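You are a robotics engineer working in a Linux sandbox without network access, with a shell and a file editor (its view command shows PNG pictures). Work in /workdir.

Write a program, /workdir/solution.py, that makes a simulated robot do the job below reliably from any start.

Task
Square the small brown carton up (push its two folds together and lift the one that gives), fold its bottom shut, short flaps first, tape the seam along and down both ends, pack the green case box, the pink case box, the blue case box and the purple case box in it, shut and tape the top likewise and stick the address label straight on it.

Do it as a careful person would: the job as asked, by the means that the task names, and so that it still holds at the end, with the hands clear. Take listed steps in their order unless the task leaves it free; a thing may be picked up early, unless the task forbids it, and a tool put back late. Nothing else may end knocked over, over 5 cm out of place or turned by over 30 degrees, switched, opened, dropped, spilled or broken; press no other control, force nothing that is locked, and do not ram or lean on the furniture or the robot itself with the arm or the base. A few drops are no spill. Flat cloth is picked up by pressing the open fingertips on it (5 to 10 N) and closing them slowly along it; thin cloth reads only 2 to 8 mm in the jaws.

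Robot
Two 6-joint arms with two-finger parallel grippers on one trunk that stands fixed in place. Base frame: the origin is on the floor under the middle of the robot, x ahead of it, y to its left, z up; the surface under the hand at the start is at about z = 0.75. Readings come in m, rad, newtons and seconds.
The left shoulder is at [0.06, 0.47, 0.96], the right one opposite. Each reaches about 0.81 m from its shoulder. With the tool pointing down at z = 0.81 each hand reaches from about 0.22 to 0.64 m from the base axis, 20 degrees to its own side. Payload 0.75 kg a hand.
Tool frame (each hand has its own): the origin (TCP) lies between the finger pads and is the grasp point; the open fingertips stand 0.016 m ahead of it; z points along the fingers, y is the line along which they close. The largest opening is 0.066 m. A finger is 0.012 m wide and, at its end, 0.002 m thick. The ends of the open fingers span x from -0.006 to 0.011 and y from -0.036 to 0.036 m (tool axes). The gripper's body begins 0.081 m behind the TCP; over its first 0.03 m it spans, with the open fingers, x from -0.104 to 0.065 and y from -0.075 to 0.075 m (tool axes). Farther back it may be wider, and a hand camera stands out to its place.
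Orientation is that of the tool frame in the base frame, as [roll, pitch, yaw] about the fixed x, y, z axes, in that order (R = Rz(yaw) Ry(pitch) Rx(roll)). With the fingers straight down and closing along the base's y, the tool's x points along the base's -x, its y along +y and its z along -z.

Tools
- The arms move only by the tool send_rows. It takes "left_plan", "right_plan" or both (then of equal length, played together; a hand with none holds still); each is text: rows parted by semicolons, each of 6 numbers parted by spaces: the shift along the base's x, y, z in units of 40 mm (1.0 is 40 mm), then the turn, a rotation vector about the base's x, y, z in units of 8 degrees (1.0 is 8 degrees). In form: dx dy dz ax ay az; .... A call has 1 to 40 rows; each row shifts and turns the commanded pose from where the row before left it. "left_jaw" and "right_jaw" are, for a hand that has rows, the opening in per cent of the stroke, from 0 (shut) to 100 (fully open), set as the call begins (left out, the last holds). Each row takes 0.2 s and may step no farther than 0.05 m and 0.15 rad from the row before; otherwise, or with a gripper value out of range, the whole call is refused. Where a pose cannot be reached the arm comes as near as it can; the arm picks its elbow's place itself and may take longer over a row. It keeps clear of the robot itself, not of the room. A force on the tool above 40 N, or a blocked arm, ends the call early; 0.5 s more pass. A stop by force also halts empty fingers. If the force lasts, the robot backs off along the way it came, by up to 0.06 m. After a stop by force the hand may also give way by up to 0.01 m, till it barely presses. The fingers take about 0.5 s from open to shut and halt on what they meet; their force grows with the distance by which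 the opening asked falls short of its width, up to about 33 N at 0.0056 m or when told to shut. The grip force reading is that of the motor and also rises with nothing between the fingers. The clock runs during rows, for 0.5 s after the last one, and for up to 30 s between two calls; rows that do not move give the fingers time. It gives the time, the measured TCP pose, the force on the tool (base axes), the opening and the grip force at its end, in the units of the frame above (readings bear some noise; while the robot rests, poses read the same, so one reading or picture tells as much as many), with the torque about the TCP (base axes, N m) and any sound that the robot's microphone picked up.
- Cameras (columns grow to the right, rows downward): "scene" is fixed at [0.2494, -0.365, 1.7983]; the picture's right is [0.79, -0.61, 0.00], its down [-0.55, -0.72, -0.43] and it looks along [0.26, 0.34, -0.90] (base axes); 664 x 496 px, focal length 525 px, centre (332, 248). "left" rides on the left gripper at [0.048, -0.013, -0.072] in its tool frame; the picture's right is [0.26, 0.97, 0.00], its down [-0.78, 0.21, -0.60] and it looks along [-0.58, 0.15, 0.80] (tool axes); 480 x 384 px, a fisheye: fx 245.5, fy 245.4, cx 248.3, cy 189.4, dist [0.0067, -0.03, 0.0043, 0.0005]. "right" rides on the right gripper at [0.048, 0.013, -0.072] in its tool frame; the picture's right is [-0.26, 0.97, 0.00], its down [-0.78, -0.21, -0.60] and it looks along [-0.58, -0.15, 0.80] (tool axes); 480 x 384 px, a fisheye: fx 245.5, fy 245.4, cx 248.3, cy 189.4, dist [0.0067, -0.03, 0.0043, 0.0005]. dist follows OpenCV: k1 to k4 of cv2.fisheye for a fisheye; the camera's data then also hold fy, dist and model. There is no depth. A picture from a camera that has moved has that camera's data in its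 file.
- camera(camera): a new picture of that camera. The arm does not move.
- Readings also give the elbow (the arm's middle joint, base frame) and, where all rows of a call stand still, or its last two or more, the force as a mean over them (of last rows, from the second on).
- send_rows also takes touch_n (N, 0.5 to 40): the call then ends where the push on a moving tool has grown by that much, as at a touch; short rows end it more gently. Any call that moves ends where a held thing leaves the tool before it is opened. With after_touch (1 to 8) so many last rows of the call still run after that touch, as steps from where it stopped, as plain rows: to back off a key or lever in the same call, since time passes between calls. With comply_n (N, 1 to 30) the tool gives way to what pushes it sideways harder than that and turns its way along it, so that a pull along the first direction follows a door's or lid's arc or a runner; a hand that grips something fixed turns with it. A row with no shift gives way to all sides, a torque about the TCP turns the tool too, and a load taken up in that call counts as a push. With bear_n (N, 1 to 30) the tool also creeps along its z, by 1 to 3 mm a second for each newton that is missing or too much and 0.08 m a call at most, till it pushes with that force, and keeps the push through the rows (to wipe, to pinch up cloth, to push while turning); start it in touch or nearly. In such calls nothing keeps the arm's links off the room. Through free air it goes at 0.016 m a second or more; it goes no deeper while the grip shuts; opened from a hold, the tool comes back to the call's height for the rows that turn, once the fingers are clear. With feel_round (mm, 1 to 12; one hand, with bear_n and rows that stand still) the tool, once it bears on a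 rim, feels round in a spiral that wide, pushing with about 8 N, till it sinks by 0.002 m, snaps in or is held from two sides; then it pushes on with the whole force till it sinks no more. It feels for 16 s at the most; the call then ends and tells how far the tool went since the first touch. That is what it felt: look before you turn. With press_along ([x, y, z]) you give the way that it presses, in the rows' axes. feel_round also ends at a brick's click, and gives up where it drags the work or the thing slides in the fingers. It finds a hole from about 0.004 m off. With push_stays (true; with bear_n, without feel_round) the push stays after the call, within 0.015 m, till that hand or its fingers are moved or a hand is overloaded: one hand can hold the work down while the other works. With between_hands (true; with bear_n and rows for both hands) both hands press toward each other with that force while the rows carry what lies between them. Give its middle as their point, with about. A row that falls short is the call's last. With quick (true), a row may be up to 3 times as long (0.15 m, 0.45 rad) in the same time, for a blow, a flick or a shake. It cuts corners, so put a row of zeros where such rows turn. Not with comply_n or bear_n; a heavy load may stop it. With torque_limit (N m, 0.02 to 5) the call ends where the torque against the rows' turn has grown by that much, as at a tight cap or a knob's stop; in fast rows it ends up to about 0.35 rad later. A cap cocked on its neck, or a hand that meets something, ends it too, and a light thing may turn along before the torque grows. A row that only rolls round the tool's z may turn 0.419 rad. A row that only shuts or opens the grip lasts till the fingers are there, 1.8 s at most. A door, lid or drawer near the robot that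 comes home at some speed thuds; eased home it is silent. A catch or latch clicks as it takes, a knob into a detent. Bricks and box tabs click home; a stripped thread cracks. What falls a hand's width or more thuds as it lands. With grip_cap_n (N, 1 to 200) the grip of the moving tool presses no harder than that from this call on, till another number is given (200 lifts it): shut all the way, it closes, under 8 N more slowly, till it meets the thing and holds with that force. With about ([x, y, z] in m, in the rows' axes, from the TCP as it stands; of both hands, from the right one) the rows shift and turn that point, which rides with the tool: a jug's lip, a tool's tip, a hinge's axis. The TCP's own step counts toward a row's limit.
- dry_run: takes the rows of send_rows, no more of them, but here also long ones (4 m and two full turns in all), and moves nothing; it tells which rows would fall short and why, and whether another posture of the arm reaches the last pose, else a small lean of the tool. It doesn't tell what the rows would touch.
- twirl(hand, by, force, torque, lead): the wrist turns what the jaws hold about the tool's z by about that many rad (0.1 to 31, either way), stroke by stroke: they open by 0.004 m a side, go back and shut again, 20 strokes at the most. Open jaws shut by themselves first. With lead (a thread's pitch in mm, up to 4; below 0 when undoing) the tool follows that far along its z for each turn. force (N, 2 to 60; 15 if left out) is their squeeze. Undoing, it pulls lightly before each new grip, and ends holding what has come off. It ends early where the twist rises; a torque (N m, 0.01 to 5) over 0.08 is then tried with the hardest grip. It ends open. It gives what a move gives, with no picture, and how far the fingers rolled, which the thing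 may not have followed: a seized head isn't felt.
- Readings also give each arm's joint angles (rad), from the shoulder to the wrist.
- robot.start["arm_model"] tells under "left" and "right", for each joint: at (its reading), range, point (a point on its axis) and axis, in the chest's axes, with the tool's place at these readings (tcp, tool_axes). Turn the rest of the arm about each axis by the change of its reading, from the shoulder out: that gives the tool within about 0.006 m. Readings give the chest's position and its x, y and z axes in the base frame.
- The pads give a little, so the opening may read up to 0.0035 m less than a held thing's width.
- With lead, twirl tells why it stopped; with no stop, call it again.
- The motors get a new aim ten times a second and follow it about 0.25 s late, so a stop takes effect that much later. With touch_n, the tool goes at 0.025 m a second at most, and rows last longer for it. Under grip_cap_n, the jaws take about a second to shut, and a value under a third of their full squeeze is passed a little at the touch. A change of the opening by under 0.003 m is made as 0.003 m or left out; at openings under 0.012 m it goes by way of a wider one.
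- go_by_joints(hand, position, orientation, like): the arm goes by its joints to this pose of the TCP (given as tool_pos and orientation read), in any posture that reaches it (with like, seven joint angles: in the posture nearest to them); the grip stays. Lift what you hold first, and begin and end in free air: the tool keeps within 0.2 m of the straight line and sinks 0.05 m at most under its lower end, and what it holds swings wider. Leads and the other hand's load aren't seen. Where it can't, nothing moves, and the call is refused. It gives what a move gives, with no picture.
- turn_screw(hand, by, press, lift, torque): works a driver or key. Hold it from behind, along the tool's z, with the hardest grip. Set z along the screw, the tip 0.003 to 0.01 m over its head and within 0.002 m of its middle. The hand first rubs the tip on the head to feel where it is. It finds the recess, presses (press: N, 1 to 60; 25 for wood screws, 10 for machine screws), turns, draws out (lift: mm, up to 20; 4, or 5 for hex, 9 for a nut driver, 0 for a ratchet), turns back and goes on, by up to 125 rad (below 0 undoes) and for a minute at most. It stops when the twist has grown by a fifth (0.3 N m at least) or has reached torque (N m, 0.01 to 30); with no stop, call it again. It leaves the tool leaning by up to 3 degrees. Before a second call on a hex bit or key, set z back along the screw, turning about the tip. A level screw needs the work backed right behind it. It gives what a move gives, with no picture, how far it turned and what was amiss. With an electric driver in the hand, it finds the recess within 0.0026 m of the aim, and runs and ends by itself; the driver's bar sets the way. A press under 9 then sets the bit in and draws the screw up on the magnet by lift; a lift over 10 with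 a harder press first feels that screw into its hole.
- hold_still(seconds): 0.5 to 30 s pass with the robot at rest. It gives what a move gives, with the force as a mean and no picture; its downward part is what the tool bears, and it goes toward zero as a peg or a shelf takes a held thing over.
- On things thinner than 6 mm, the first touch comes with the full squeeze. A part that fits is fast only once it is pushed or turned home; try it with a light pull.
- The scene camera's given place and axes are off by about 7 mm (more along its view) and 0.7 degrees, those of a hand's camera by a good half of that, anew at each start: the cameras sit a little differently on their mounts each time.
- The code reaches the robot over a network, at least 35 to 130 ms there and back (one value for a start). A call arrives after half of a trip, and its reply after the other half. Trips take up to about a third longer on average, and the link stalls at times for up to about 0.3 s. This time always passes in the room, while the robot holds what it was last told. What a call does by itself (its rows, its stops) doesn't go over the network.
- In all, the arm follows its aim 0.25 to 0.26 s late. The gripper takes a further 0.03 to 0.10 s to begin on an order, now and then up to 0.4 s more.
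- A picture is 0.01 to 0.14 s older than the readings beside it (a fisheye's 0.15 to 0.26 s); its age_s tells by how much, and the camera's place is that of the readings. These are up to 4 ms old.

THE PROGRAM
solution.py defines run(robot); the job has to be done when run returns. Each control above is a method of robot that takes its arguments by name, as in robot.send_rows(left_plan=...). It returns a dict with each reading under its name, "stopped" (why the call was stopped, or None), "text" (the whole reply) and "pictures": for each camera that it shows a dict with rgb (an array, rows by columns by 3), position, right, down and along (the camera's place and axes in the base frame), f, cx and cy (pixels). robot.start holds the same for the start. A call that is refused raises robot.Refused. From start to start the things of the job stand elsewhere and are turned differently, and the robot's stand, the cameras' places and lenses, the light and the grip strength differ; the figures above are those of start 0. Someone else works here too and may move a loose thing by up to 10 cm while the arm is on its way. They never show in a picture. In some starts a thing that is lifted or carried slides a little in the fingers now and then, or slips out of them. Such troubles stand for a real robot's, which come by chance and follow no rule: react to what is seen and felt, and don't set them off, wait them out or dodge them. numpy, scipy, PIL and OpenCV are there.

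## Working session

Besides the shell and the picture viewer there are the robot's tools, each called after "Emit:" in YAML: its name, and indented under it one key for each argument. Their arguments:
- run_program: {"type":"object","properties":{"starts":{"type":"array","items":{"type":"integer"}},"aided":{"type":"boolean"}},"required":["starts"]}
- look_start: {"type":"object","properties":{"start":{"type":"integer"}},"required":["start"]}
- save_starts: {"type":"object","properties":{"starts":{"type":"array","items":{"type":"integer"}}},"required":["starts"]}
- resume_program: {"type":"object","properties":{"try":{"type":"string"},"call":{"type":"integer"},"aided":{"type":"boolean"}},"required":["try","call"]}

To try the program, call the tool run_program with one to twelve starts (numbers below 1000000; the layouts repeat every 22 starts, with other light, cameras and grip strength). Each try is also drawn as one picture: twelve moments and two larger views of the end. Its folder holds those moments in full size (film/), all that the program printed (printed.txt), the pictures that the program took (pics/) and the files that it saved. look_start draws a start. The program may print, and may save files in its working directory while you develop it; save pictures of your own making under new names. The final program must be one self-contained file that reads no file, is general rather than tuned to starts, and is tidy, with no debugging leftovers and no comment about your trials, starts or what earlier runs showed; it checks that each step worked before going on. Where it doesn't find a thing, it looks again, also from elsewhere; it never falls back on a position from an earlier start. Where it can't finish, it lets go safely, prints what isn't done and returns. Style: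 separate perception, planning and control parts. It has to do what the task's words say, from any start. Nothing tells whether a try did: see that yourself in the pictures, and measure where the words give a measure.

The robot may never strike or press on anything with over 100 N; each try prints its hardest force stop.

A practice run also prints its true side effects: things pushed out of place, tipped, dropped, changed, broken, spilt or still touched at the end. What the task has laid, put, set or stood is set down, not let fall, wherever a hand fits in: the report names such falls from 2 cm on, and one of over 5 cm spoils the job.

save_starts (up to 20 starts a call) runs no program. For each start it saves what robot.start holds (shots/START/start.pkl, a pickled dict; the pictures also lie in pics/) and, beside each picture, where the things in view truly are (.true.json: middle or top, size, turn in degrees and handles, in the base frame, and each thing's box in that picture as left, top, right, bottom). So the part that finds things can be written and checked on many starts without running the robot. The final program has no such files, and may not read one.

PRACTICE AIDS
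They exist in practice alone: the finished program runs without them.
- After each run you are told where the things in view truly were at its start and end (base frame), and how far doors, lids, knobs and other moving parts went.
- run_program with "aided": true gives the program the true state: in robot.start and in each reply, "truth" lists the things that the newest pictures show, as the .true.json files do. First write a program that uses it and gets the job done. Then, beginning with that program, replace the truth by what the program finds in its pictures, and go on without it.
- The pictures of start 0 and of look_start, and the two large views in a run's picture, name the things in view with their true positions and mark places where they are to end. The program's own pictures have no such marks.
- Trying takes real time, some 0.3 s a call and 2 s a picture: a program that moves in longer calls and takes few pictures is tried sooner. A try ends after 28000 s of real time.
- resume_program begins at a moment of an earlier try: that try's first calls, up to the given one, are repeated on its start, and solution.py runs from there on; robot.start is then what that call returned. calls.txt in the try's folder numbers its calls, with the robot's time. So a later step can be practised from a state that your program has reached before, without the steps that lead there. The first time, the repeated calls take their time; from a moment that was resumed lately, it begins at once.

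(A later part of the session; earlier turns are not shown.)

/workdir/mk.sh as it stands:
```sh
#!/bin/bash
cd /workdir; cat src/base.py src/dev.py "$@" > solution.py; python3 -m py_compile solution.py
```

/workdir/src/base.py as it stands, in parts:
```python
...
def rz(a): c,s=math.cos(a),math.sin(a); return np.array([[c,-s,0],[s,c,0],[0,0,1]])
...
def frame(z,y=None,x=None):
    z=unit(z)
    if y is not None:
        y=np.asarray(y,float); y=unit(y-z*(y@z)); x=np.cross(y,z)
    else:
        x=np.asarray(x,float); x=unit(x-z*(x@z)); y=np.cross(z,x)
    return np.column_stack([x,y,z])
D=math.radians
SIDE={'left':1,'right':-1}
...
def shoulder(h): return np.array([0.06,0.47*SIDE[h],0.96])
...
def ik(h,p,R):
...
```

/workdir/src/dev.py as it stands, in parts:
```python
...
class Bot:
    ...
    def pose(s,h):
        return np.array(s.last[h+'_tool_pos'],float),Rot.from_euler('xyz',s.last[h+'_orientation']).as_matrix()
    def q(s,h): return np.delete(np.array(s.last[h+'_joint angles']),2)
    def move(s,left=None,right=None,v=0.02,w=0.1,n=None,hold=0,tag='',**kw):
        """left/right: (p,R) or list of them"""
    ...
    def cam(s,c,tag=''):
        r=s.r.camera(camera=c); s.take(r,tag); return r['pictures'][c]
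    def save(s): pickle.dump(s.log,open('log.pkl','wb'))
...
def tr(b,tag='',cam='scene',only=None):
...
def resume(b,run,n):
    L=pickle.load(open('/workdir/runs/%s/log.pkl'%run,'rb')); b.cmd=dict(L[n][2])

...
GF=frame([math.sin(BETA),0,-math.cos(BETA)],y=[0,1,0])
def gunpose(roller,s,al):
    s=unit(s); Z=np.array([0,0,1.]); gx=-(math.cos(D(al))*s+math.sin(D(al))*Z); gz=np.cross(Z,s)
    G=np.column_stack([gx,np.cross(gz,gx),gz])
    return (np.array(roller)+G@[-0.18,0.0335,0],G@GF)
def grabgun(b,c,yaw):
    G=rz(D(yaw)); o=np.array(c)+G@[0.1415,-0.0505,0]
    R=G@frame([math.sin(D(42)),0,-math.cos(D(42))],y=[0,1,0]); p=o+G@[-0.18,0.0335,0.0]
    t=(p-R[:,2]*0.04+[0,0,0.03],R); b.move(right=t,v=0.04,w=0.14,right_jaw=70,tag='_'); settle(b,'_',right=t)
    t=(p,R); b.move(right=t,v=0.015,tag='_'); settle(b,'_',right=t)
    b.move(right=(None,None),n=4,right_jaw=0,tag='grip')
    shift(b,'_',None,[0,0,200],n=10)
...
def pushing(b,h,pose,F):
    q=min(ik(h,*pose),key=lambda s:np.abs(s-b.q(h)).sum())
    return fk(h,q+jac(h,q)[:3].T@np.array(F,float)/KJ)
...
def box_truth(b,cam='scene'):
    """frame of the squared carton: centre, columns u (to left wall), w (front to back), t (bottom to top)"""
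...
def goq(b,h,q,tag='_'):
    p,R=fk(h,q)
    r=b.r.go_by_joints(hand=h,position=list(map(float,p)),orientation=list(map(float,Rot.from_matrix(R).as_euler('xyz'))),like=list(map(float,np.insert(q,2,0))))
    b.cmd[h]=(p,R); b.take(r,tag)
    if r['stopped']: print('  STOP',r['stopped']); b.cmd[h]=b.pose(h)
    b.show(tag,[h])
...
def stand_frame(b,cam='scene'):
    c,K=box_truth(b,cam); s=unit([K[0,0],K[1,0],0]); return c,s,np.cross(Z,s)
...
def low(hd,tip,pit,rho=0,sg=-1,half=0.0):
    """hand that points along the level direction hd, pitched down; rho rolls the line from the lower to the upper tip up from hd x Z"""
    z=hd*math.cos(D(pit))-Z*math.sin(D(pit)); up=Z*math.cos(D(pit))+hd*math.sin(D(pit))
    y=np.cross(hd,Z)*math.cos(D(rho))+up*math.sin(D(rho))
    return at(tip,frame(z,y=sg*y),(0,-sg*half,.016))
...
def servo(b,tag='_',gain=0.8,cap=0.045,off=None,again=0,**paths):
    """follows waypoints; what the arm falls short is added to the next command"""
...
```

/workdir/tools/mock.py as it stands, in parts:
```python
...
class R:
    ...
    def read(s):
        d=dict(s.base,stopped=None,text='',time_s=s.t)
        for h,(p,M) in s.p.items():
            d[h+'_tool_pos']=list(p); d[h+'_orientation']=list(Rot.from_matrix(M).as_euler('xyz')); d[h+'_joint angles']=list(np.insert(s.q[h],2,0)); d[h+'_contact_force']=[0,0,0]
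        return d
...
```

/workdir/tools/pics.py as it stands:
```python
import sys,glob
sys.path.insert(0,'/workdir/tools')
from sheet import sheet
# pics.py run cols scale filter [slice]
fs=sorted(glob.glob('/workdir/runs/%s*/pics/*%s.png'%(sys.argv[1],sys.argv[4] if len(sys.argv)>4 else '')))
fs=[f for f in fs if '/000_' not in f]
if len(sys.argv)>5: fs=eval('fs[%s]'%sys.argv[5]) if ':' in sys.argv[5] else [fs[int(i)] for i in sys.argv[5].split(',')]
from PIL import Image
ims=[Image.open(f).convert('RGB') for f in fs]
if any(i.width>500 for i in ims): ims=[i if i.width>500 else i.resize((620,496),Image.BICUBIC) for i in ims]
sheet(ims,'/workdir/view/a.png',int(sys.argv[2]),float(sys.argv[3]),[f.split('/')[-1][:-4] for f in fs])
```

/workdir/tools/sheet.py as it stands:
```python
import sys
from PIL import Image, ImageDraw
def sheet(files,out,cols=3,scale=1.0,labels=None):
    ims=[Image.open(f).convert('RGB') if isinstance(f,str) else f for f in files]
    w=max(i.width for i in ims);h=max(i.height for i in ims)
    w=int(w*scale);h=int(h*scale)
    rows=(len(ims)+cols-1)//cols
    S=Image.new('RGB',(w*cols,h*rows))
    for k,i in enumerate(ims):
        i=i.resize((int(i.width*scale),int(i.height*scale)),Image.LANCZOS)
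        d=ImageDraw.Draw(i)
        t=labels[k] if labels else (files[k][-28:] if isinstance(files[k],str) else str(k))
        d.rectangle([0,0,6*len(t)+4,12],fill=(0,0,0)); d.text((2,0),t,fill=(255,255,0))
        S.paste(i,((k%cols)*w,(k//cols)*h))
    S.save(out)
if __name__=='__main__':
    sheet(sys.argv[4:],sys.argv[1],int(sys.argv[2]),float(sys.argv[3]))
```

Emit:
resume_program:
  try: "029_start1"
  call: 82
  aided: true

```text
start 1: the program ran to its end; ended at 139 s after 29 calls; force stops 1, the hardest at 40 N; side effects: none; picture: runs/033_start1/film.png
truly, at the start (base frame, m): green case box middle [0.346, 0.102, 0.769], turned -41.0 degrees; small brown carton inside top [0.435, -0.085, 0.838], turned -90.0 degrees; pink case box middle [0.376, 0.24, 0.769], turned 170.0 degrees; blue case box middle [0.487, 0.139, 0.769], turned 90.0 degrees; purple case box middle [0.692, -0.273, 0.769], turned -83.0 degrees; address label middle [0.625, 0.16, 0.825], turned -90.0 degrees; small brown carton back bottom flap middle [0.386, -0.255, 0.762], turned to 0.0 degrees (shut 90.0, open 0.0); small brown carton front bottom flap middle [0.386, -0.085, 0.752], turned to 0.0 degrees (shut 90.0, open 0.0); small brown carton back wall middle [0.48, -0.255, 0.762], turned to 178.0 degrees (shut 90.0, open 0.0); small brown carton left bottom flap middle [0.39, -0.05, 0.759], turned to 0.0 degrees (shut 90.0, open 0.0); small brown carton left wall middle [0.48, -0.05, 0.759], turned to 2.0 degrees (shut 90.0, open 0.0); small brown carton back top flap middle [0.574, -0.255, 0.762], turned to 0.0 degrees (shut 90.0, open 0.0); small brown carton front top flap middle [0.574, -0.085, 0.752], turned to 0.0 degrees (shut 90.0, open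 0.0); small brown carton left top flap middle [0.57, -0.05, 0.759], turned to 0.0 degrees (shut 90.0, open 0.0); red tape gun middle [0.499, -0.503, 0.779], turned 5.0 degrees; label feeder middle [0.651, 0.16, 0.787], turned -90.0 degrees
truly, at the end (base frame, m): small brown carton middle [0.406, -0.148, 0.886], turned -43.0 degrees; green case box middle [0.346, 0.102, 0.769], turned -41.0 degrees; small brown carton inside top [0.465, -0.085, 0.931], turned -43.0 degrees; pink case box middle [0.376, 0.24, 0.769], turned 170.0 degrees; blue case box middle [0.487, 0.139, 0.769], turned 90.0 degrees; purple case box middle [0.692, -0.273, 0.769], turned -83.0 degrees; address label middle [0.625, 0.16, 0.825], turned -90.0 degrees; small brown carton left bottom flap middle [0.409, -0.032, 0.936], turned to 86.0 degrees (shut 90.0, open 0.0); small brown carton left wall middle [0.378, -0.002, 0.886], turned to 89.3 degrees (shut 90.0, open 0.0); small brown carton back bottom flap middle [0.509, -0.042, 0.972], turned to 36.2 degrees (shut 90.0, open 0.0); small brown carton right bottom flap middle [0.524, -0.14, 0.936], turned to 86.8 degrees (shut 90.0, open 0.0); small brown carton front bottom flap middle [0.42, -0.133, 0.975], turned to 29.0 degrees (shut 90.0, open 0.0); small brown carton right wall middle [0.555, -0.17, 0.886], turned to 89.3 degrees (shut 90.0, open 0.0); small brown carton back wall middle [0.526, -0.023, 0.886], turned to 90.7 degrees (shut 90.0, open 0.0); small brown carton left top flap middle [0.378, -0.002, 0.797], turned to -0.0 degrees (shut 90.0, open 0.0); small brown carton right top flap middle [0.555, -0.17, 0.797], turned to 0.0 degrees (shut 90.0, open 0.0)
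truly, parts that move: small brown carton back bottom flap turns from 90 (shut) to 0 (open) degrees: 0 at the start, -1.5 to 68.2 on the way, 36.2 at the end; small brown carton front bottom flap turns from 90 (shut) to 0 (open) degrees: 0 at the start, -1 to 59.8 on the way, 29 at the end; small brown carton back wall turns from 90 (shut) to 0 (open) degrees: 178 at the start, 89.1 to 178 on the way, 90.7 at the end; small brown carton left bottom flap turns from 90 (shut) to 0 (open) degrees: 0 at the start, 0 to 103.8 on the way, 86 at the end; small brown carton left wall turns from 90 (shut) to 0 (open) degrees: 2 at the start, 2 to 90.9 on the way, 89.3 at the end; small brown carton back top flap turns from 90 (shut) to 0 (open) degrees: 0 at the start, 0 to 0 on the way, 0 at the end; small brown carton front top flap turns from 90 (shut) to 0 (open) degrees: 0 at the start, 0 to 0 on the way, 0 at the end; small brown carton left top flap turns from 90 (shut) to 0 (open) degrees: 0 at the start, 0 to 0 on the way, -0 at the end
   K [ 456 -128  886] psi 31 t [-0. -0. -1.] th [87.7] bb-1 fb-1 lb62 lt0 rb60 rt0
fork   #5 t112 | L err(1 0 -3) off(1 -5 10) F(-8 6 1) g66 | R err(1 1 -2) off(-5 1 7) F(13 1 -1) g66
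down   #8 t116 | L 469 -7 949 e(3 -4 34) r(-4 0 2) F(0 1 20) g65.2 | R 445 -250 953 e(3 4 20) r(2 -2 0) F(5 0 13) g64.8 
   K [ 456 -128  886] psi 32 t [-0. -0. -1.] th [87.7] bb-1 fb-1 lb103 lt0 rb100 rt0
r100   #10 t121 | L 443 -31 966 e(9 -1 35) r(-4 0 2) F(2 4 24) g64.1 | R 476 -224 964 e(3 1 18) r(1 -2 1) F(-9 -5 10) g64.4 
   K [ 464 -125  886] psi 30 t [-0. -0. -1.] th [88.9] bb52 fb47 lb97 lt0 rb94 rt0
g56    #12 t123 | L 441 -31 962 e(7 -4 35) r(-3 -1 1) F(5 -2 20) g54.0 | R 476 -224 961 e(3 4 19) r(0 -1 0) F(-2 -1 12) g56.2 
g48    #13 t124 | L 440 -30 958 e(7 -6 34) r(-3 -1 1) F(2 -1 20) g46.1 | R 475 -224 958 e(2 5 19) r(0 -1 0) F(5 1 13) g49.7 
g40    #14 t125 | L 439 -30 954 e(6 -7 33) r(-3 -1 1) F(10 -10 18) g38.2 | R 475 -226 954 e(2 6 19) r(0 -1 0) F(1 3 11) g39.2 
   K [ 464 -125  886] psi 30 t [-0. -0. -1.] th [89.1] bb67 fb59 lb96 lt0 rb91 rt0
left outer tip [69. 55. 27.]
right outer tip [69. 53. 27.]
out    #16 t126 | L err(3 2 -6) off(-2 -1 3) F(0 -1 4) g41 | R err(0 2 -1) off(0 -1 1) F(-12 -1 -2) g43
out    #17 t128 | L err(2 0 0) off(-3 -1 3) F(1 0 4) g48 | R err(2 1 -3) off(-1 -2 2) F(10 2 4) g48
out    #18 t129 | L err(1 0 2) off(-4 -1 2) F(0 1 6) g53 | R err(1 -1 -4) off(-2 -2 5) F(12 2 2) g54
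out    #19 t130 | L err(-1 1 5) off(-3 -2 -1) F(-6 8 4) g60 | R err(-2 -2 -8) off(-1 0 10) F(0 -1 -4) g60
out    #20 t131 | L err(-3 -1 3) off(-2 -1 -3) F(-7 7 5) g66 | R err(-1 -2 -4) off(0 1 12) F(-2 -1 -4) g66
   K [464 -88 894] psi 43 t [ 0.05 -0.05 -1.  ] th [89.2] bb68 fb30 lb88 lt0 rb88 rt0
  STOP stopped in row 3 (left hand): the force on the tool passed its limit at 40 N (the readings are from after the stop); the commanded pose is now the measured one
   K [475 -90 886] psi 46 t [ 0.  0. -1.] th [87.7] bb63 fb33 lb89 lt0 rb89 rt0
up     #28 t139 | L 396 50 1033 e(3 -3 -7) r(1 1 0) F(8 -11 3) g63.0 | R 523 -305 1044 e(0 1 4) r(0 0 0) F(-18 -2 -7) g65.9 
   K [466 -86 886] psi 46 t [ 0. -0. -1.] th [89.3] bb36 fb29 lb86 lt0 rb86 rt0
```

```bash
cd /workdir
grep -n "" runs/033_start1/calls.txt | sed -n '80,102p' | cut -c1-60 | tr '\n' ';'
cat > exp/e21.py <<'EOF'
def run(robot):
    b=Bot(robot); resume(b,'033_start1',14)
    c=np.array([0.456,-0.128,0.886]); s=rz(D(31))@Y; n=np.cross(Z,s)
    def fork(h,a,r,z,p,rho,g,outer=False):
        e=s*SIDE[h]; m=-n*SIDE[h]; tip=c+e*a/1e3+m*(0.085-r/1e3)+Z*(0.0505+z/1e3)
        return low(rz(D(-6*(h=='left')))@-e,tip,p,180-rho,1,(g/2e3+0.001)*(-1 if outer else 1))
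    def seq(*A,F=0): return {h:[pushing(b,h,fork(h,*a),[0,0,-F]) for a in A] for h in SIDE}
    def jaws(g): return {h+'_jaw':g/.66 for h in SIDE}
    for g in (32,): b.move(tag='g%d'%g,n=3,**jaws(g),**seq((92,46,-5,30,100,g),F=15))
    box_truth(b)
    for g in (44,56,66): b.move(tag='_',n=2,**jaws(g),**seq((92,46,-5,30,100,g),F=15))
    b.move(tag='r45',w=0.1,**seq(*[(92,r,-5,30,q,66) for q,r in ((90,45),(75,44),(60,43),(45,43))],F=15)); box_truth(b)
    o=servo(b,'lift',again=1,**seq((92,48,14,30,45,66))); box_truth(b)
    servo(b,'out',off=o,**seq((120,48,16,30,45,66),(170,48,25,30,40,66)))
    c,s,n=stand_frame(b)
    P=lambda a,nn,z: c+s*a/1e3+n*nn/1e3+Z*(0.0505+z/1e3)
    flat=lambda a,z,p=14: low(rz(D(-3))@-s,P(a,0,z+6),p,180,1,0)
    b.move(tag='_',left=[flat(175,60,25),flat(160,100)],right=[(b.cmd['right'][0]+Z*0.05,None)])
    o=servo(b,'over',again=1,left=flat(58,92)); b.cam('left')
    for z in (65,45,25,5): servo(b,'z%d'%z,off=o,v=0.01,gain=0.5,left=flat(58,z,15)); box_truth(b)
    b.move(tag='press',v=0.01,left=pushing(b,'left',flat(58,3,17),[0,0,-20])); box_truth(b); b.cam('left')
    b.save()
EOF
./mk.sh exp/e21.py && python3 tools/mock.py 033 14 | grep '!!\|outer'
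```

```text
80:80 100.4 s camera;81:81 104.2 s send_rows;82:82 104.3 s camera;83:83 104.4 s camera;84:84 105.9 s send_rows;85:85 110.2 s go_by_joints;86:86 111.8 s send_rows;87:87 112.5 s send_rows;88:88 113.7 s send_rows;89:89 114.7 s send_rows;90:90 116.3 s send_rows;91:91 116.4 s camera;92:92 121.3 s send_rows;93:93 121.4 s camera;94:94 122.6 s send_rows;95:95 123.8 s send_rows;96:96 125.0 s send_rows;97:97 125.1 s camera;98:98 126.4 s send_rows;99:99 127.5 s send_rows;100:100 128.7 s send_rows;101:101 129.9 s send_rows;102:102 131.0 s send_rows;   !! jump left [  51    5  109 -104   -7  100] [ 51   5 109 -64  -8  60]
```

```bash
cd /workdir && sed -i 's/low(rz(D(-3))@-s,P(a,0,z+6)/low(rz(D(-10))@-s,P(a,5,z+6)/' exp/e21.py && ./mk.sh exp/e21.py && python3 tools/mock.py 033 14 | grep '!!\|outer'
```

```text
(no output)
```

Emit:
resume_program:
  try: "033_start1"
  call: 96
  aided: true

```text
start 1: the program ran to its end; ended at 149 s after 28 calls; force stops 0; side effects: order carton back bottom is still touched; order carton front bottom is still touched; picture: runs/034_start1/film.png
truly, at the start (base frame, m): green case box middle [0.346, 0.102, 0.769], turned -41.0 degrees; small brown carton inside top [0.435, -0.085, 0.838], turned -90.0 degrees; pink case box middle [0.376, 0.24, 0.769], turned 170.0 degrees; blue case box middle [0.487, 0.139, 0.769], turned 90.0 degrees; purple case box middle [0.692, -0.273, 0.769], turned -83.0 degrees; address label middle [0.625, 0.16, 0.825], turned -90.0 degrees; small brown carton back bottom flap middle [0.386, -0.255, 0.762], turned to 0.0 degrees (shut 90.0, open 0.0); small brown carton front bottom flap middle [0.386, -0.085, 0.752], turned to 0.0 degrees (shut 90.0, open 0.0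); small brown carton back wall middle [0.48, -0.255, 0.762], turned to 178.0 degrees (shut 90.0, open 0.0); small brown carton left bottom flap middle [0.39, -0.05, 0.759], turned to 0.0 degrees (shut 90.0, open 0.0); small brown carton left wall middle [0.48, -0.05, 0.759], turned to 2.0 degrees (shut 90.0, open 0.0); small brown carton back top flap middle [0.574, -0.255, 0.762], turned to 0.0 degrees (shut 90.0, open 0.0); small brown carton front top flap middle [0.574, -0.085, 0.752], turned to 0.0 degrees (shut 90.0, open 0.0); small brown carton left top flap middle [0.57, -0.05, 0.759], turned to 0.0 degrees (shut 90.0, open 0.0); red tape gun middle [0.499, -0.503, 0.779], turned 5.0 degrees; label feeder middle [0.651, 0.16, 0.787], turned -90.0 degrees
truly, at the end (base frame, m): small brown carton middle [0.368, -0.185, 0.887], turned -54.0 degrees; green case box middle [0.346, 0.102, 0.769], turned -41.0 degrees; small brown carton inside top [0.438, -0.134, 0.932], turned -54.0 degrees; pink case box middle [0.376, 0.24, 0.769], turned 170.0 degrees; blue case box middle [0.487, 0.139, 0.769], turned 90.0 degrees; purple case box middle [0.692, -0.273, 0.769], turned -83.0 degrees; address label middle [0.625, 0.16, 0.825], turned -90.0 degrees; small brown carton left bottom flap middle [0.392, -0.072, 0.934], turned to 89.4 degrees (shut 90.0, open 0.0); small brown carton back bottom flap middle [0.478, -0.11, 0.954], turned to 68.6 degrees (shut 90.0, open 0.0); small brown carton left wall middle [0.368, -0.037, 0.886], turned to 88.7 degrees (shut 90.0, open 0.0); small brown carton front bottom flap middle [0.402, -0.16, 0.945], turned to 81.0 degrees (shut 90.0, open 0.0); small brown carton back wall middle [0.511, -0.087, 0.888], turned to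 91.3 degrees (shut 90.0, open 0.0); small brown carton right bottom flap middle [0.486, -0.199, 0.936], turned to 89.0 degrees (shut 90.0, open 0.0); small brown carton right wall middle [0.51, -0.235, 0.889], turned to 88.7 degrees (shut 90.0, open 0.0); small brown carton front top flap middle [0.372, -0.183, 0.794], turned to 5.6 degrees (shut 90.0, open 0.0); small brown carton right top flap middle [0.511, -0.235, 0.799], turned to 0.0 degrees (shut 90.0, open 0.0)
truly, parts that move: small brown carton back bottom flap turns from 90 (shut) to 0 (open) degrees: 0 at the start, -1.5 to 71 on the way, 68.6 at the end; small brown carton front bottom flap turns from 90 (shut) to 0 (open) degrees: 0 at the start, -1 to 81 on the way, 81 at the end; small brown carton back wall turns from 90 (shut) to 0 (open) degrees: 178 at the start, 89.7 to 178 on the way, 91.3 at the end; small brown carton left bottom flap turns from 90 (shut) to 0 (open) degrees: 0 at the start, 0 to 103.8 on the way, 89.4 at the end; small brown carton left wall turns from 90 (shut) to 0 (open) degrees: 2 at the start, 2 to 90.3 on the way, 88.7 at the end; small brown carton back top flap turns from 90 (shut) to 0 (open) degrees: 0 at the start, 0 to 0 on the way, 0 at the end; small brown carton front top flap turns from 90 (shut) to 0 (open) degrees: 0 at the start, -0.3 to 5.6 on the way, 5.6 at the end; small brown carton left top flap turns from 90 (shut) to 0 (open) degrees: 0 at the start, 0 to 0 on the way, 0 at the end
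  STOP stopped in row 3 (right hand): the held thing left the tool; the commanded pose is now the measured one
g32    #1 t127 | L 437 -29 951 e(0 0 0) r(0 0 0) F(0 2 4) g31.7 | R 474 -227 951 e(0 0 0) r(0 0 0) F(2 -1 3) g31.3 
   K [ 463 -125  886] psi 30 t [-0. -0. -1.] th [88.9] bb71 fb64 lb95 lt0 rb91 rt0
r45    #6 t133 | L 471 -10 960 e(9 2 38) r(-2 -2 3) F(2 1 14) g63.7 | R 445 -239 961 e(0 7 21) r(3 -1 0) F(2 2 17) g63.4 
   K [ 464 -120  886] psi 31 t [-0. -0. -1.] th [90.2] bb37 fb33 lb98 lt0 rb94 rt0
lift   #9 t135 | L err(-2 -1 -11) off(1 -1 19) F(-2 0 -3) g66 | R err(1 0 -5) off(0 0 11) F(-3 0 -5) g66
   K [ 460 -122  886] psi 33 t [ 0.  0. -1.] th [88.0] bb37 fb32 lb88 lt0 rb88 rt0
out    #12 t137 | L err(3 0 7) off(-3 3 7) F(7 -8 -1) g66 | R err(1 2 7) off(-1 -3 -3) F(-13 0 -1) g66
   K [ 460 -122  886] psi 33 t [ 0.  0. -1.] th [88.0] bb37 fb32 lb88 lt0 rb88 rt0
over   #16 t142 | L err(0 -2 8) off(0 1 -10) F(0 -2 2) g66
z65    #18 t144 | L err(0 -1 1) off(0 1 -11) F(1 -3 4) g66
   K [ 460 -122  886] psi 33 t [ 0.  0. -1.] th [88.0] bb37 fb32 ft0 lb88 rb88 rt0
z45    #20 t145 | L err(-1 -3 15) off(0 3 -18) F(-1 -1 11) g66
   K [ 462 -121  886] psi 33 t [ 0.  0. -1.] th [88.0] bb40 fb32 ft0 lb88 rb88 rt0
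z25    #22 t146 | L err(0 -3 35) off(1 4 -36) F(-2 1 21) g64
   K [ 463 -121  886] psi 33 t [ 0.  0. -1.] th [88.2] bb40 fb34 ft0 lb88 rb88 rt0
z5     #24 t148 | L err(6 0 5) off(-2 4 -38) F(2 -2 15) g66
   K [ 441 -137  886] psi 35 t [ 0. -0. -1.] th [89.1] bb55 fb76 ft5 lb89 rb88 rt0
press  #26 t149 | L 422 -59 951 e(10 -5 53) r(-3 -4 0) F(3 0 18) g65.2 
   K [ 439 -136  887] psi 35 t [ 0.01 -0.01 -1.  ] th [88.7] bb68 fb81 ft5 lb89 rb89 rt0
```

```bash
cd /workdir && ls runs/034_start1/pics/ | grep -v json | tr '\n' ' '; python3 tools/pics.py 034 2 1.0 "" 5,8,10,11
```

```text
126_scene.png 131_scene.png 134_scene.png 137_scene.png 141_left.png 143_scene.png 145_scene.png 147_scene.png 149_scene.png 151_scene.png 152_left.png Traceback (most recent call last):
  File "/workdir/tools/pics.py", line 7, in <module>
    if len(sys.argv)>5: fs=eval('fs[%s]'%sys.argv[5]) if ':' in sys.argv[5] else [fs[int(i)] for i in sys.argv[5].split(',')]
                                                                                  ~~^^^^^^^^
IndexError: list index out of range
```

View /workdir/view/a.png

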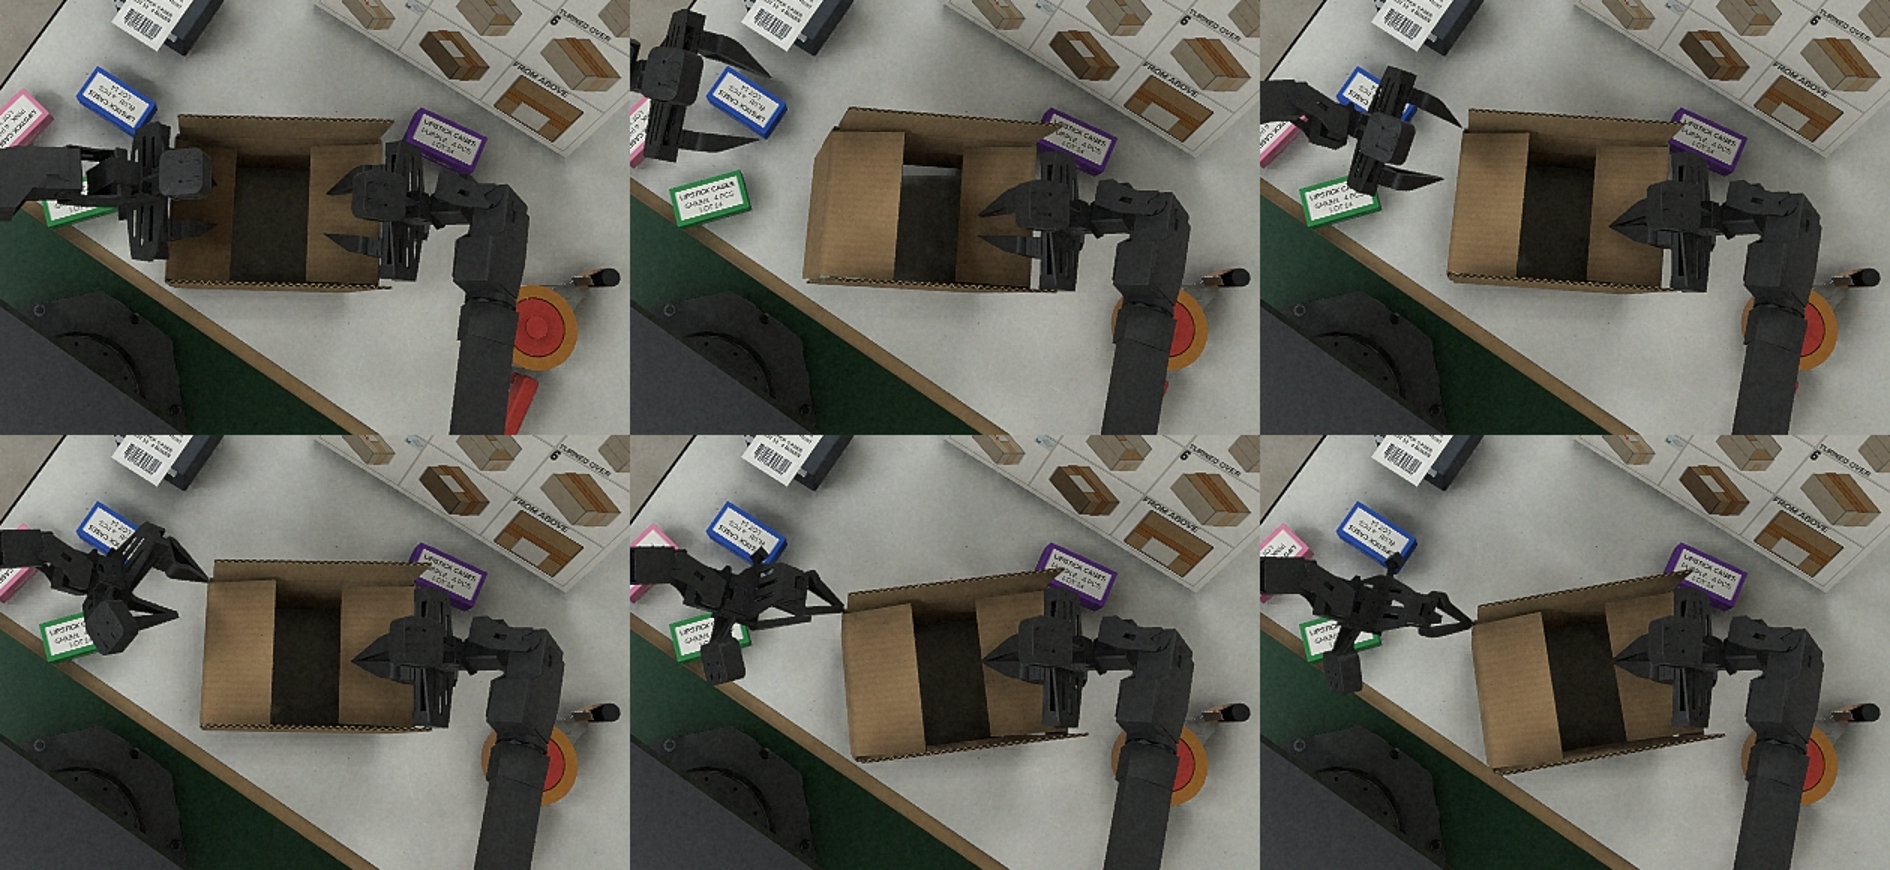

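```bash
cd /workdir && python3 tools/pics.py 034 2 1.0 "" 4,7,9,10
```

```text
(no output)
```

View /workdir/view/a.png

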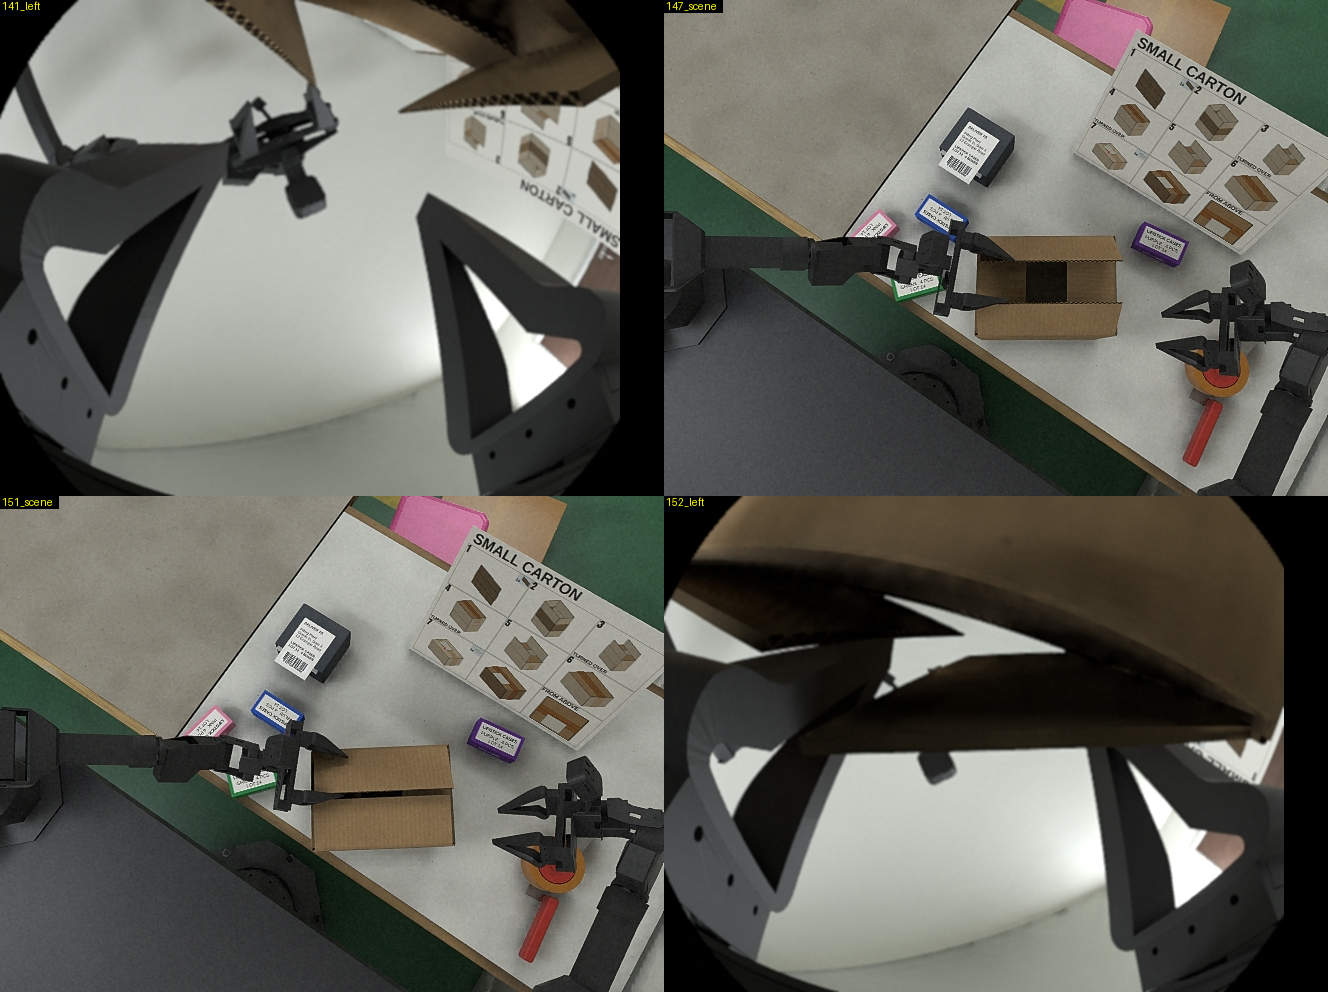

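```bash
cd /workdir && cat > /tmp/g.py <<'EOF'
exec(open('/workdir/tools/geo.py').read())
c=np.array([0.460,-0.122,0.886]); s=rz(D(33))@Y; n=np.cross(Z,s)
P=lambda a,nn,z: c+s*a/1e3+n*nn/1e3+Z*(0.054+z/1e3)
for a,z,als in ((-136,-55,(90,85,80)),(-136,0,(85,70)),(-120,12,(85,70,55)),(0,12,(80,60,45,30)),(120,12,(80,60,45,30)),(136,-55,(60,45,30,20))):
    for al in als:
        p=gunpose(P(a,0,z),s,al); S=ik('right',*p)
        print(a,z,al,'wrist d %.3f'%np.linalg.norm(p[0]-0.2*p[1][:,2]-shoulder('right')),[np.degrees(q).round().astype(int).tolist() for q in S])
G=rz(D(5)); o=np.array([0.499,-0.503,0.779])+G@[0.1415,-0.0505,0]; R=G@frame([math.sin(D(42)),0,-math.cos(D(42))],y=[0,1,0]); print([np.degrees(q).round() for q in ik('right',o+G@[-0.18,0.0335,0.0],R)])
EOF
python3 /tmp/g.py; cat exp/e7.py | head -40; grep -l grabgun exp/*
```

```text
-136 -55 90 wrist d 0.466 [[19, 7, 91, 16, 39, 157], [19, 7, 91, -164, -39, -23]]
-136 -55 85 wrist d 0.462 [[23, 6, 92, 6, 37, 165], [23, 6, 92, -174, -37, -15]]
-136 -55 80 wrist d 0.458 [[27, 6, 93, -5, 36, 173]]
-136 0 85 wrist d 0.494 [[23, 6, 82, 5, 47, 166]]
-136 0 70 wrist d 0.483 [[35, 5, 86, 158, -46, 3]]
-120 12 85 wrist d 0.499 [[25, 5, 80, 2, 49, 169]]
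-120 12 70 wrist d 0.491 [[38, 5, 83, 156, -49, 5]]
-120 12 55 wrist d 0.485 [[49, 8, 85, -47, 54, -161], [49, 8, 85, 133, -54, 19]]
0 12 80 wrist d 0.505 [[47, 7, 78, -21, 53, -164], [47, 7, 78, 159, -53, 16]]
0 12 60 wrist d 0.521 [[61, 15, 73, -46, 65, -155], [61, 15, 73, 134, -65, 25]]
0 12 45 wrist d 0.532 [[69, 23, 68, -59, 73, -153], [69, 23, 68, 121, -73, 27]]
0 12 30 wrist d 0.541 [[74, 33, 65, -70, 80, -154], [74, 33, 65, 110, -80, 26]]
120 12 80 wrist d 0.541 [[62, 17, 65, -31, 64, -150], [62, 17, 65, 149, -64, 30]]
120 12 60 wrist d 0.579 [[73, 32, 45, -48, 80, -154], [73, 32, 45, 132, -80, 26]]
120 12 45 wrist d 0.604 [[79, 50, 22, -59, 92, -165], [79, 50, 22, 121, -92, 15]]
120 12 30 wrist d 0.623 []
136 -55 60 wrist d 0.559 [[75, 33, 57, -50, 73, -143], [75, 33, 57, 130, -73, 37]]
136 -55 45 wrist d 0.591 [[80, 49, 37, -59, 86, -152], [80, 49, 37, 121, -86, 28]]
136 -55 30 wrist d 0.619 []
136 -55 20 wrist d 0.634 []
[array([ -14.,   24.,  137.,  149.,   24., -165.]), array([-14.,  24., 137., -31., -24.,  15.])]
def run(robot):
    b=Bot(robot); resume(b,'006_start1',14)
    shift(b,'_',[0,8,0],[0,-80,-10],n=10)
    o,C=carton(b)
    P=lambda x,y,z:o+C@np.array([x,y,z])
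    def corner(th,lean,push=0,dz=0):
        R=C@frame([0,math.sin(D(lean)),-math.cos(D(lean))],y=[0,1,0])
        c=P(0,-0.12-0.17*math.cos(D(th))-0.003,0.007+0.17*math.sin(D(th))+dz)
        return (c+R[:,2]*(0.004+push),R)
    b.move(right=corner(43,65,-0.045),right_jaw=60,tag='_')
    b.move(right=corner(43,65,0.012),v=0.012,tag='on'); tr(b)
    b.move(right=[corner(55,60,0.012),corner(65,55,0.012),corner(74,50,0.012)],v=0.012,tag='74'); o,C=carton(b)
    b.move(right=corner(76,48,0.012,-0.022),v=0.012,tag='press'); tr(b)
    shift(b,'_',[0,35,50],None,n=5); tr(b)
    b.move(right=corner(90,45,0.012,-0.022),v=0.008,tag='90'); o,C=carton(b)
    def flap(a,r=0.06):
        R=C@frame([0.65,-0.7,-0.3],x=[0,0,-1])
        return at(P(-0.047-r*math.cos(D(a))-0.003*math.sin(D(a)),0.12+0.006*math.cos(D(a))-r*math.sin(D(a)),0.095),R)
    t=flap(-20); b.move(left=(b.cmd['left'][0]+[0,0.02,0.08],None),tag='_'); b.move(left=t,tag='f'); settle(b,left=t)
    for a in [(10,30),(50,70),(90,),(110,)]:
        b.move(left=[flap(x) for x in a],v=0.01,tag='f%d'%a[-1]); tr(b)
    b.cam('left')
    b.move(left=[flap(70),flap(30),flap(30,0.12)],v=0.015,tag='rel'); tr(b); b.cam('left')
    b.move(right=[corner(85,45,0),corner(80,45,-0.08)],v=0.01,tag='relR'); tr(b); b.cam('left')
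    b.save()
exp/e6.py
```

```bash
cd /workdir
cat > exp/e22.py <<'EOF'
def run(robot):
    b=Bot(robot); resume(b,'034_start1',18)
    c,s,n=stand_frame(b)
    P=lambda a,nn,z: c+s*a/1e3+n*nn/1e3+Z*(0.0505+z/1e3)
    flat=lambda a,z,p=14: low(rz(D(-10))@-s,P(a,5,z+6),p,180,1,0)
    for g,z in ((66,50),(54,40),(42,28),(30,12),(26,-8),(26,-25)):
        b.move(tag='g%d'%g,n=3,left_jaw=g/.66,left=flat(58,z,16)); box_truth(b)
    b.move(tag='press',n=3,left_jaw=36/.66,left=pushing(b,'left',flat(58,3,18),[0,0,-20])); c,s,n=stand_frame(b)
    G=rz(D(5)); R=G@frame([math.sin(D(42)),0,-math.cos(D(42))],y=[0,1,0]); p=np.array([0.499,-0.503,0.779])+G@[-0.0385,-0.017,0]
    goq(b,'right',[q for q in ik('right',p+[0,0,0.18],R) if q[4]>0][0] if 0 else [q for q in ik('right',p+[0,0,0.15],R) if abs(q[5])<2][0],'togun')
    grabgun(b,[0.499,-0.503,0.779],5); tr(b,only='gun')
    gp=lambda a,z,al: gunpose(P(a,0,z+3.5),s,al)
    goq(b,'right',[q for q in ik('right',*gp(-200,30,72)) if q[4]<0][0],'toA'); tr(b,only='gun')
    servo(b,'pre',again=1,right=gp(-165,-45,76)); tr(b,only='gun')
    p,R=b.pose('right'); print('model centre',p+R@GF.T@np.array([0.0385,0.017,0]),np.degrees(b.q('right')).round())
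    b.save()
EOF
./mk.sh exp/e22.py && python3 tools/mock.py 034 18 | grep '!!\|model\|rror'
```

```text
model centre [ 0.5579 -0.2722  1.0448] [ 26.   6.  92. 172. -37.  -8.]
```

Emit:
resume_program:
  try: "034_start1"
  call: 115
  aided: true

```text
start 1: the program crashed; ended at 166 s after 24 calls; force stops 0; side effects: order gun is still touched; order carton back bottom is still touched; order carton front bottom is still touched; picture: runs/035_start1/film.png
truly, at the start (base frame, m): green case box middle [0.346, 0.102, 0.769], turned -41.0 degrees; small brown carton inside top [0.435, -0.085, 0.838], turned -90.0 degrees; pink case box middle [0.376, 0.24, 0.769], turned 170.0 degrees; blue case box middle [0.487, 0.139, 0.769], turned 90.0 degrees; purple case box middle [0.692, -0.273, 0.769], turned -83.0 degrees; address label middle [0.625, 0.16, 0.825], turned -90.0 degrees; small brown carton back bottom flap middle [0.386, -0.255, 0.762], turned to 0.0 degrees (shut 90.0, open 0.0); small brown carton front bottom flap middle [0.386, -0.085, 0.752], turned to 0.0 degrees (shut 90.0, open 0.0); small brown carton back wall middle [0.48, -0.255, 0.762], turned to 178.0 degrees (shut 90.0, open 0.0); small brown carton left bottom flap middle [0.39, -0.05, 0.759], turned to 0.0 degrees (shut 90.0, open 0.0); small brown carton left wall middle [0.48, -0.05, 0.759], turned to 2.0 degrees (shut 90.0, open 0.0); small brown carton back top flap middle [0.574, -0.255, 0.762], turned to 0.0 degrees (shut 90.0, open 0.0); small brown carton front top flap middle [0.574, -0.085, 0.752], turned to 0.0 degrees (shut 90.0, open 0.0); small brown carton left top flap middle [0.57, -0.05, 0.759], turned to 0.0 degrees (shut 90.0,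 open 0.0); red tape gun middle [0.499, -0.503, 0.779], turned 5.0 degrees; label feeder middle [0.651, 0.16, 0.787], turned -90.0 degrees
truly, at the end (base frame, m): small brown carton middle [0.402, -0.159, 0.886], turned -58.0 degrees; green case box middle [0.346, 0.102, 0.769], turned -41.0 degrees; small brown carton inside top [0.475, -0.113, 0.931], turned -58.0 degrees; pink case box middle [0.376, 0.24, 0.769], turned 170.0 degrees; blue case box middle [0.487, 0.139, 0.769], turned 90.0 degrees; purple case box middle [0.692, -0.273, 0.769], turned -83.0 degrees; address label middle [0.625, 0.16, 0.825], turned -90.0 degrees; small brown carton left bottom flap middle [0.433, -0.047, 0.933], turned to 90.0 degrees (shut 90.0, open 0.0); red tape gun middle [0.502, -0.502, 0.954], turned 3.0 degrees; small brown carton left wall middle [0.41, -0.01, 0.886], turned to 89.5 degrees (shut 90.0, open 0.0); small brown carton front bottom flap middle [0.421, -0.147, 0.974], turned to 31.2 degrees (shut 90.0, open 0.0); small brown carton back bottom flap middle [0.513, -0.09, 0.937], turned to 90.3 degrees (shut 90.0, open 0.0); small brown carton back wall middle [0.549, -0.067, 0.886], turned to 90.5 degrees (shut 90.0, open 0.0); small brown carton left top flap middle [0.41, -0.01, 0.796], turned to 0.0 degrees (shut 90.0, open 0.0); small brown carton right bottom flap middle [0.518, -0.179, 0.933], turned to 90.0 degrees (shut 90.0, open 0.0); small brown carton front top flap middle [0.402, -0.159, 0.793], turned to 0.7 degrees (shut 90.0, open 0.0)
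truly, parts that move: small brown carton back bottom flap turns from 90 (shut) to 0 (open) degrees: 0 at the start, 0 to 90.3 on the way, 90.3 at the end; small brown carton front bottom flap turns from 90 (shut) to 0 (open) degrees: 0 at the start, 0 to 64.7 on the way, 31.2 at the end; small brown carton back wall turns from 90 (shut) to 0 (open) degrees: 178 at the start, 89.7 to 178 on the way, 90.5 at the end; small brown carton left bottom flap turns from 90 (shut) to 0 (open) degrees: 0 at the start, 0 to 98.9 on the way, 90 at the end; small brown carton left wall turns from 90 (shut) to 0 (open) degrees: 2 at the start, 2 to 90.3 on the way, 89.5 at the end; small brown carton back top flap turns from 90 (shut) to 0 (open) degrees: 0 at the start, 0 to 1.8 on the way, 1.8 at the end; small brown carton front top flap turns from 90 (shut) to 0 (open) degrees: 0 at the start, -0.3 to 0.7 on the way, 0.7 at the end; small brown carton left top flap turns from 90 (shut) to 0 (open) degrees: 0 at the start, 0 to 0 on the way, 0 at the end
   K [ 460 -122  886] psi 33 t [ 0.  0. -1.] th [88.0] bb37 fb32 lb88 lt0 rb88 rt0
g66    #2 t145 | L 416 -63 1008 e(-1 -1 11) r(1 0 1) F(-3 5 6) g65.2 
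   K [ 461 -121  886] psi 33 t [-0.  0. -1.] th [88.3] bb40 fb32 ft0 lb88 lt0 rb88
g54    #4 t146 | L 418 -63 1006 e(1 -1 19) r(0 -1 1) F(0 0 7) g54.0 
   K [ 461 -123  886] psi 34 t [-0.  0. -1.] th [89.5] bb41 bt1 fb32 lb86 lt0 rb87
g42    #6 t148 | L 418 -64 996 e(1 -2 20) r(1 -1 1) F(2 -3 8) g41.8 
   K [ 464 -121  887] psi 34 t [-0.01 -0.   -1.  ] th [89.5] bb51 fb32 ft0 lb87 lt0 rb87
g30    #8 t149 | L 417 -65 978 e(-1 -3 19) r(0 -1 1) F(1 -2 7) g29.5 
   K [ 467 -118  887] psi 34 t [-0.01 -0.   -1.  ] th [89.6] bb64 fb32 ft0 lb88 lt0 rb88
g26    #10 t150 | L 416 -66 958 e(-2 -4 19) r(0 -1 0) F(0 -5 7) g26.3 
   K [ 470 -115  886] psi 33 t [-0.  0. -1.] th [89.5] bb78 fb32 ft0 lb89 lt0 rb89
g26    #12 t151 | L 416 -66 943 e(-2 -4 21) r(0 -2 0) F(-1 -2 9) g25.9 
   K [ 472 -115  886] psi 33 t [-0. -0. -1.] th [89.5] bb90 fb32 ft0 lb89 lt0 rb89
press  #14 t152 | L 413 -61 941 e(1 -6 43) r(-2 -4 0) F(-2 3 18) g36.0 
   K [ 475 -113  886] psi 32 t [-0.  0. -1.] th [89.5] bb90 fb31 ft0 lb90 lt0 rb90
togun  #16 t155 | R 462 -522 918 e(0 2 -11) r(0 2 1) F(10 -2 -2) g65.9 
grip   #21 t163 | R 465 -521 779 e(-4 1 -4) r(0 1 0) F(-6 2 5) g22.3 
  T  gun [0.503, -0.502, 0.955] y2 t4
Traceback (most recent call last):
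  File "solution.py", line 288, in run
    goq(b,'right',[q for q in ik('right',*gp(-200,30,72)) if q[4]<0][0],'toA'); tr(b,only='gun')
    ~~~^^^^^^^^^^^^^^^^^^^^^^^^^^^^^^^^^^^^^^^^^^^^^^^^^^^^^^^^^^^^^^^^^^^^^^^
  File "solution.py", line 235, in goq
    r=b.r.go_by_joints(hand=h,position=list(map(float,p)),orientation=list(map(float,Rot.from_matrix(R).as_euler('xyz'))),like=list(map(float,np.insert(q,2,0))))
Refused: it found no way there; nothing moved
```

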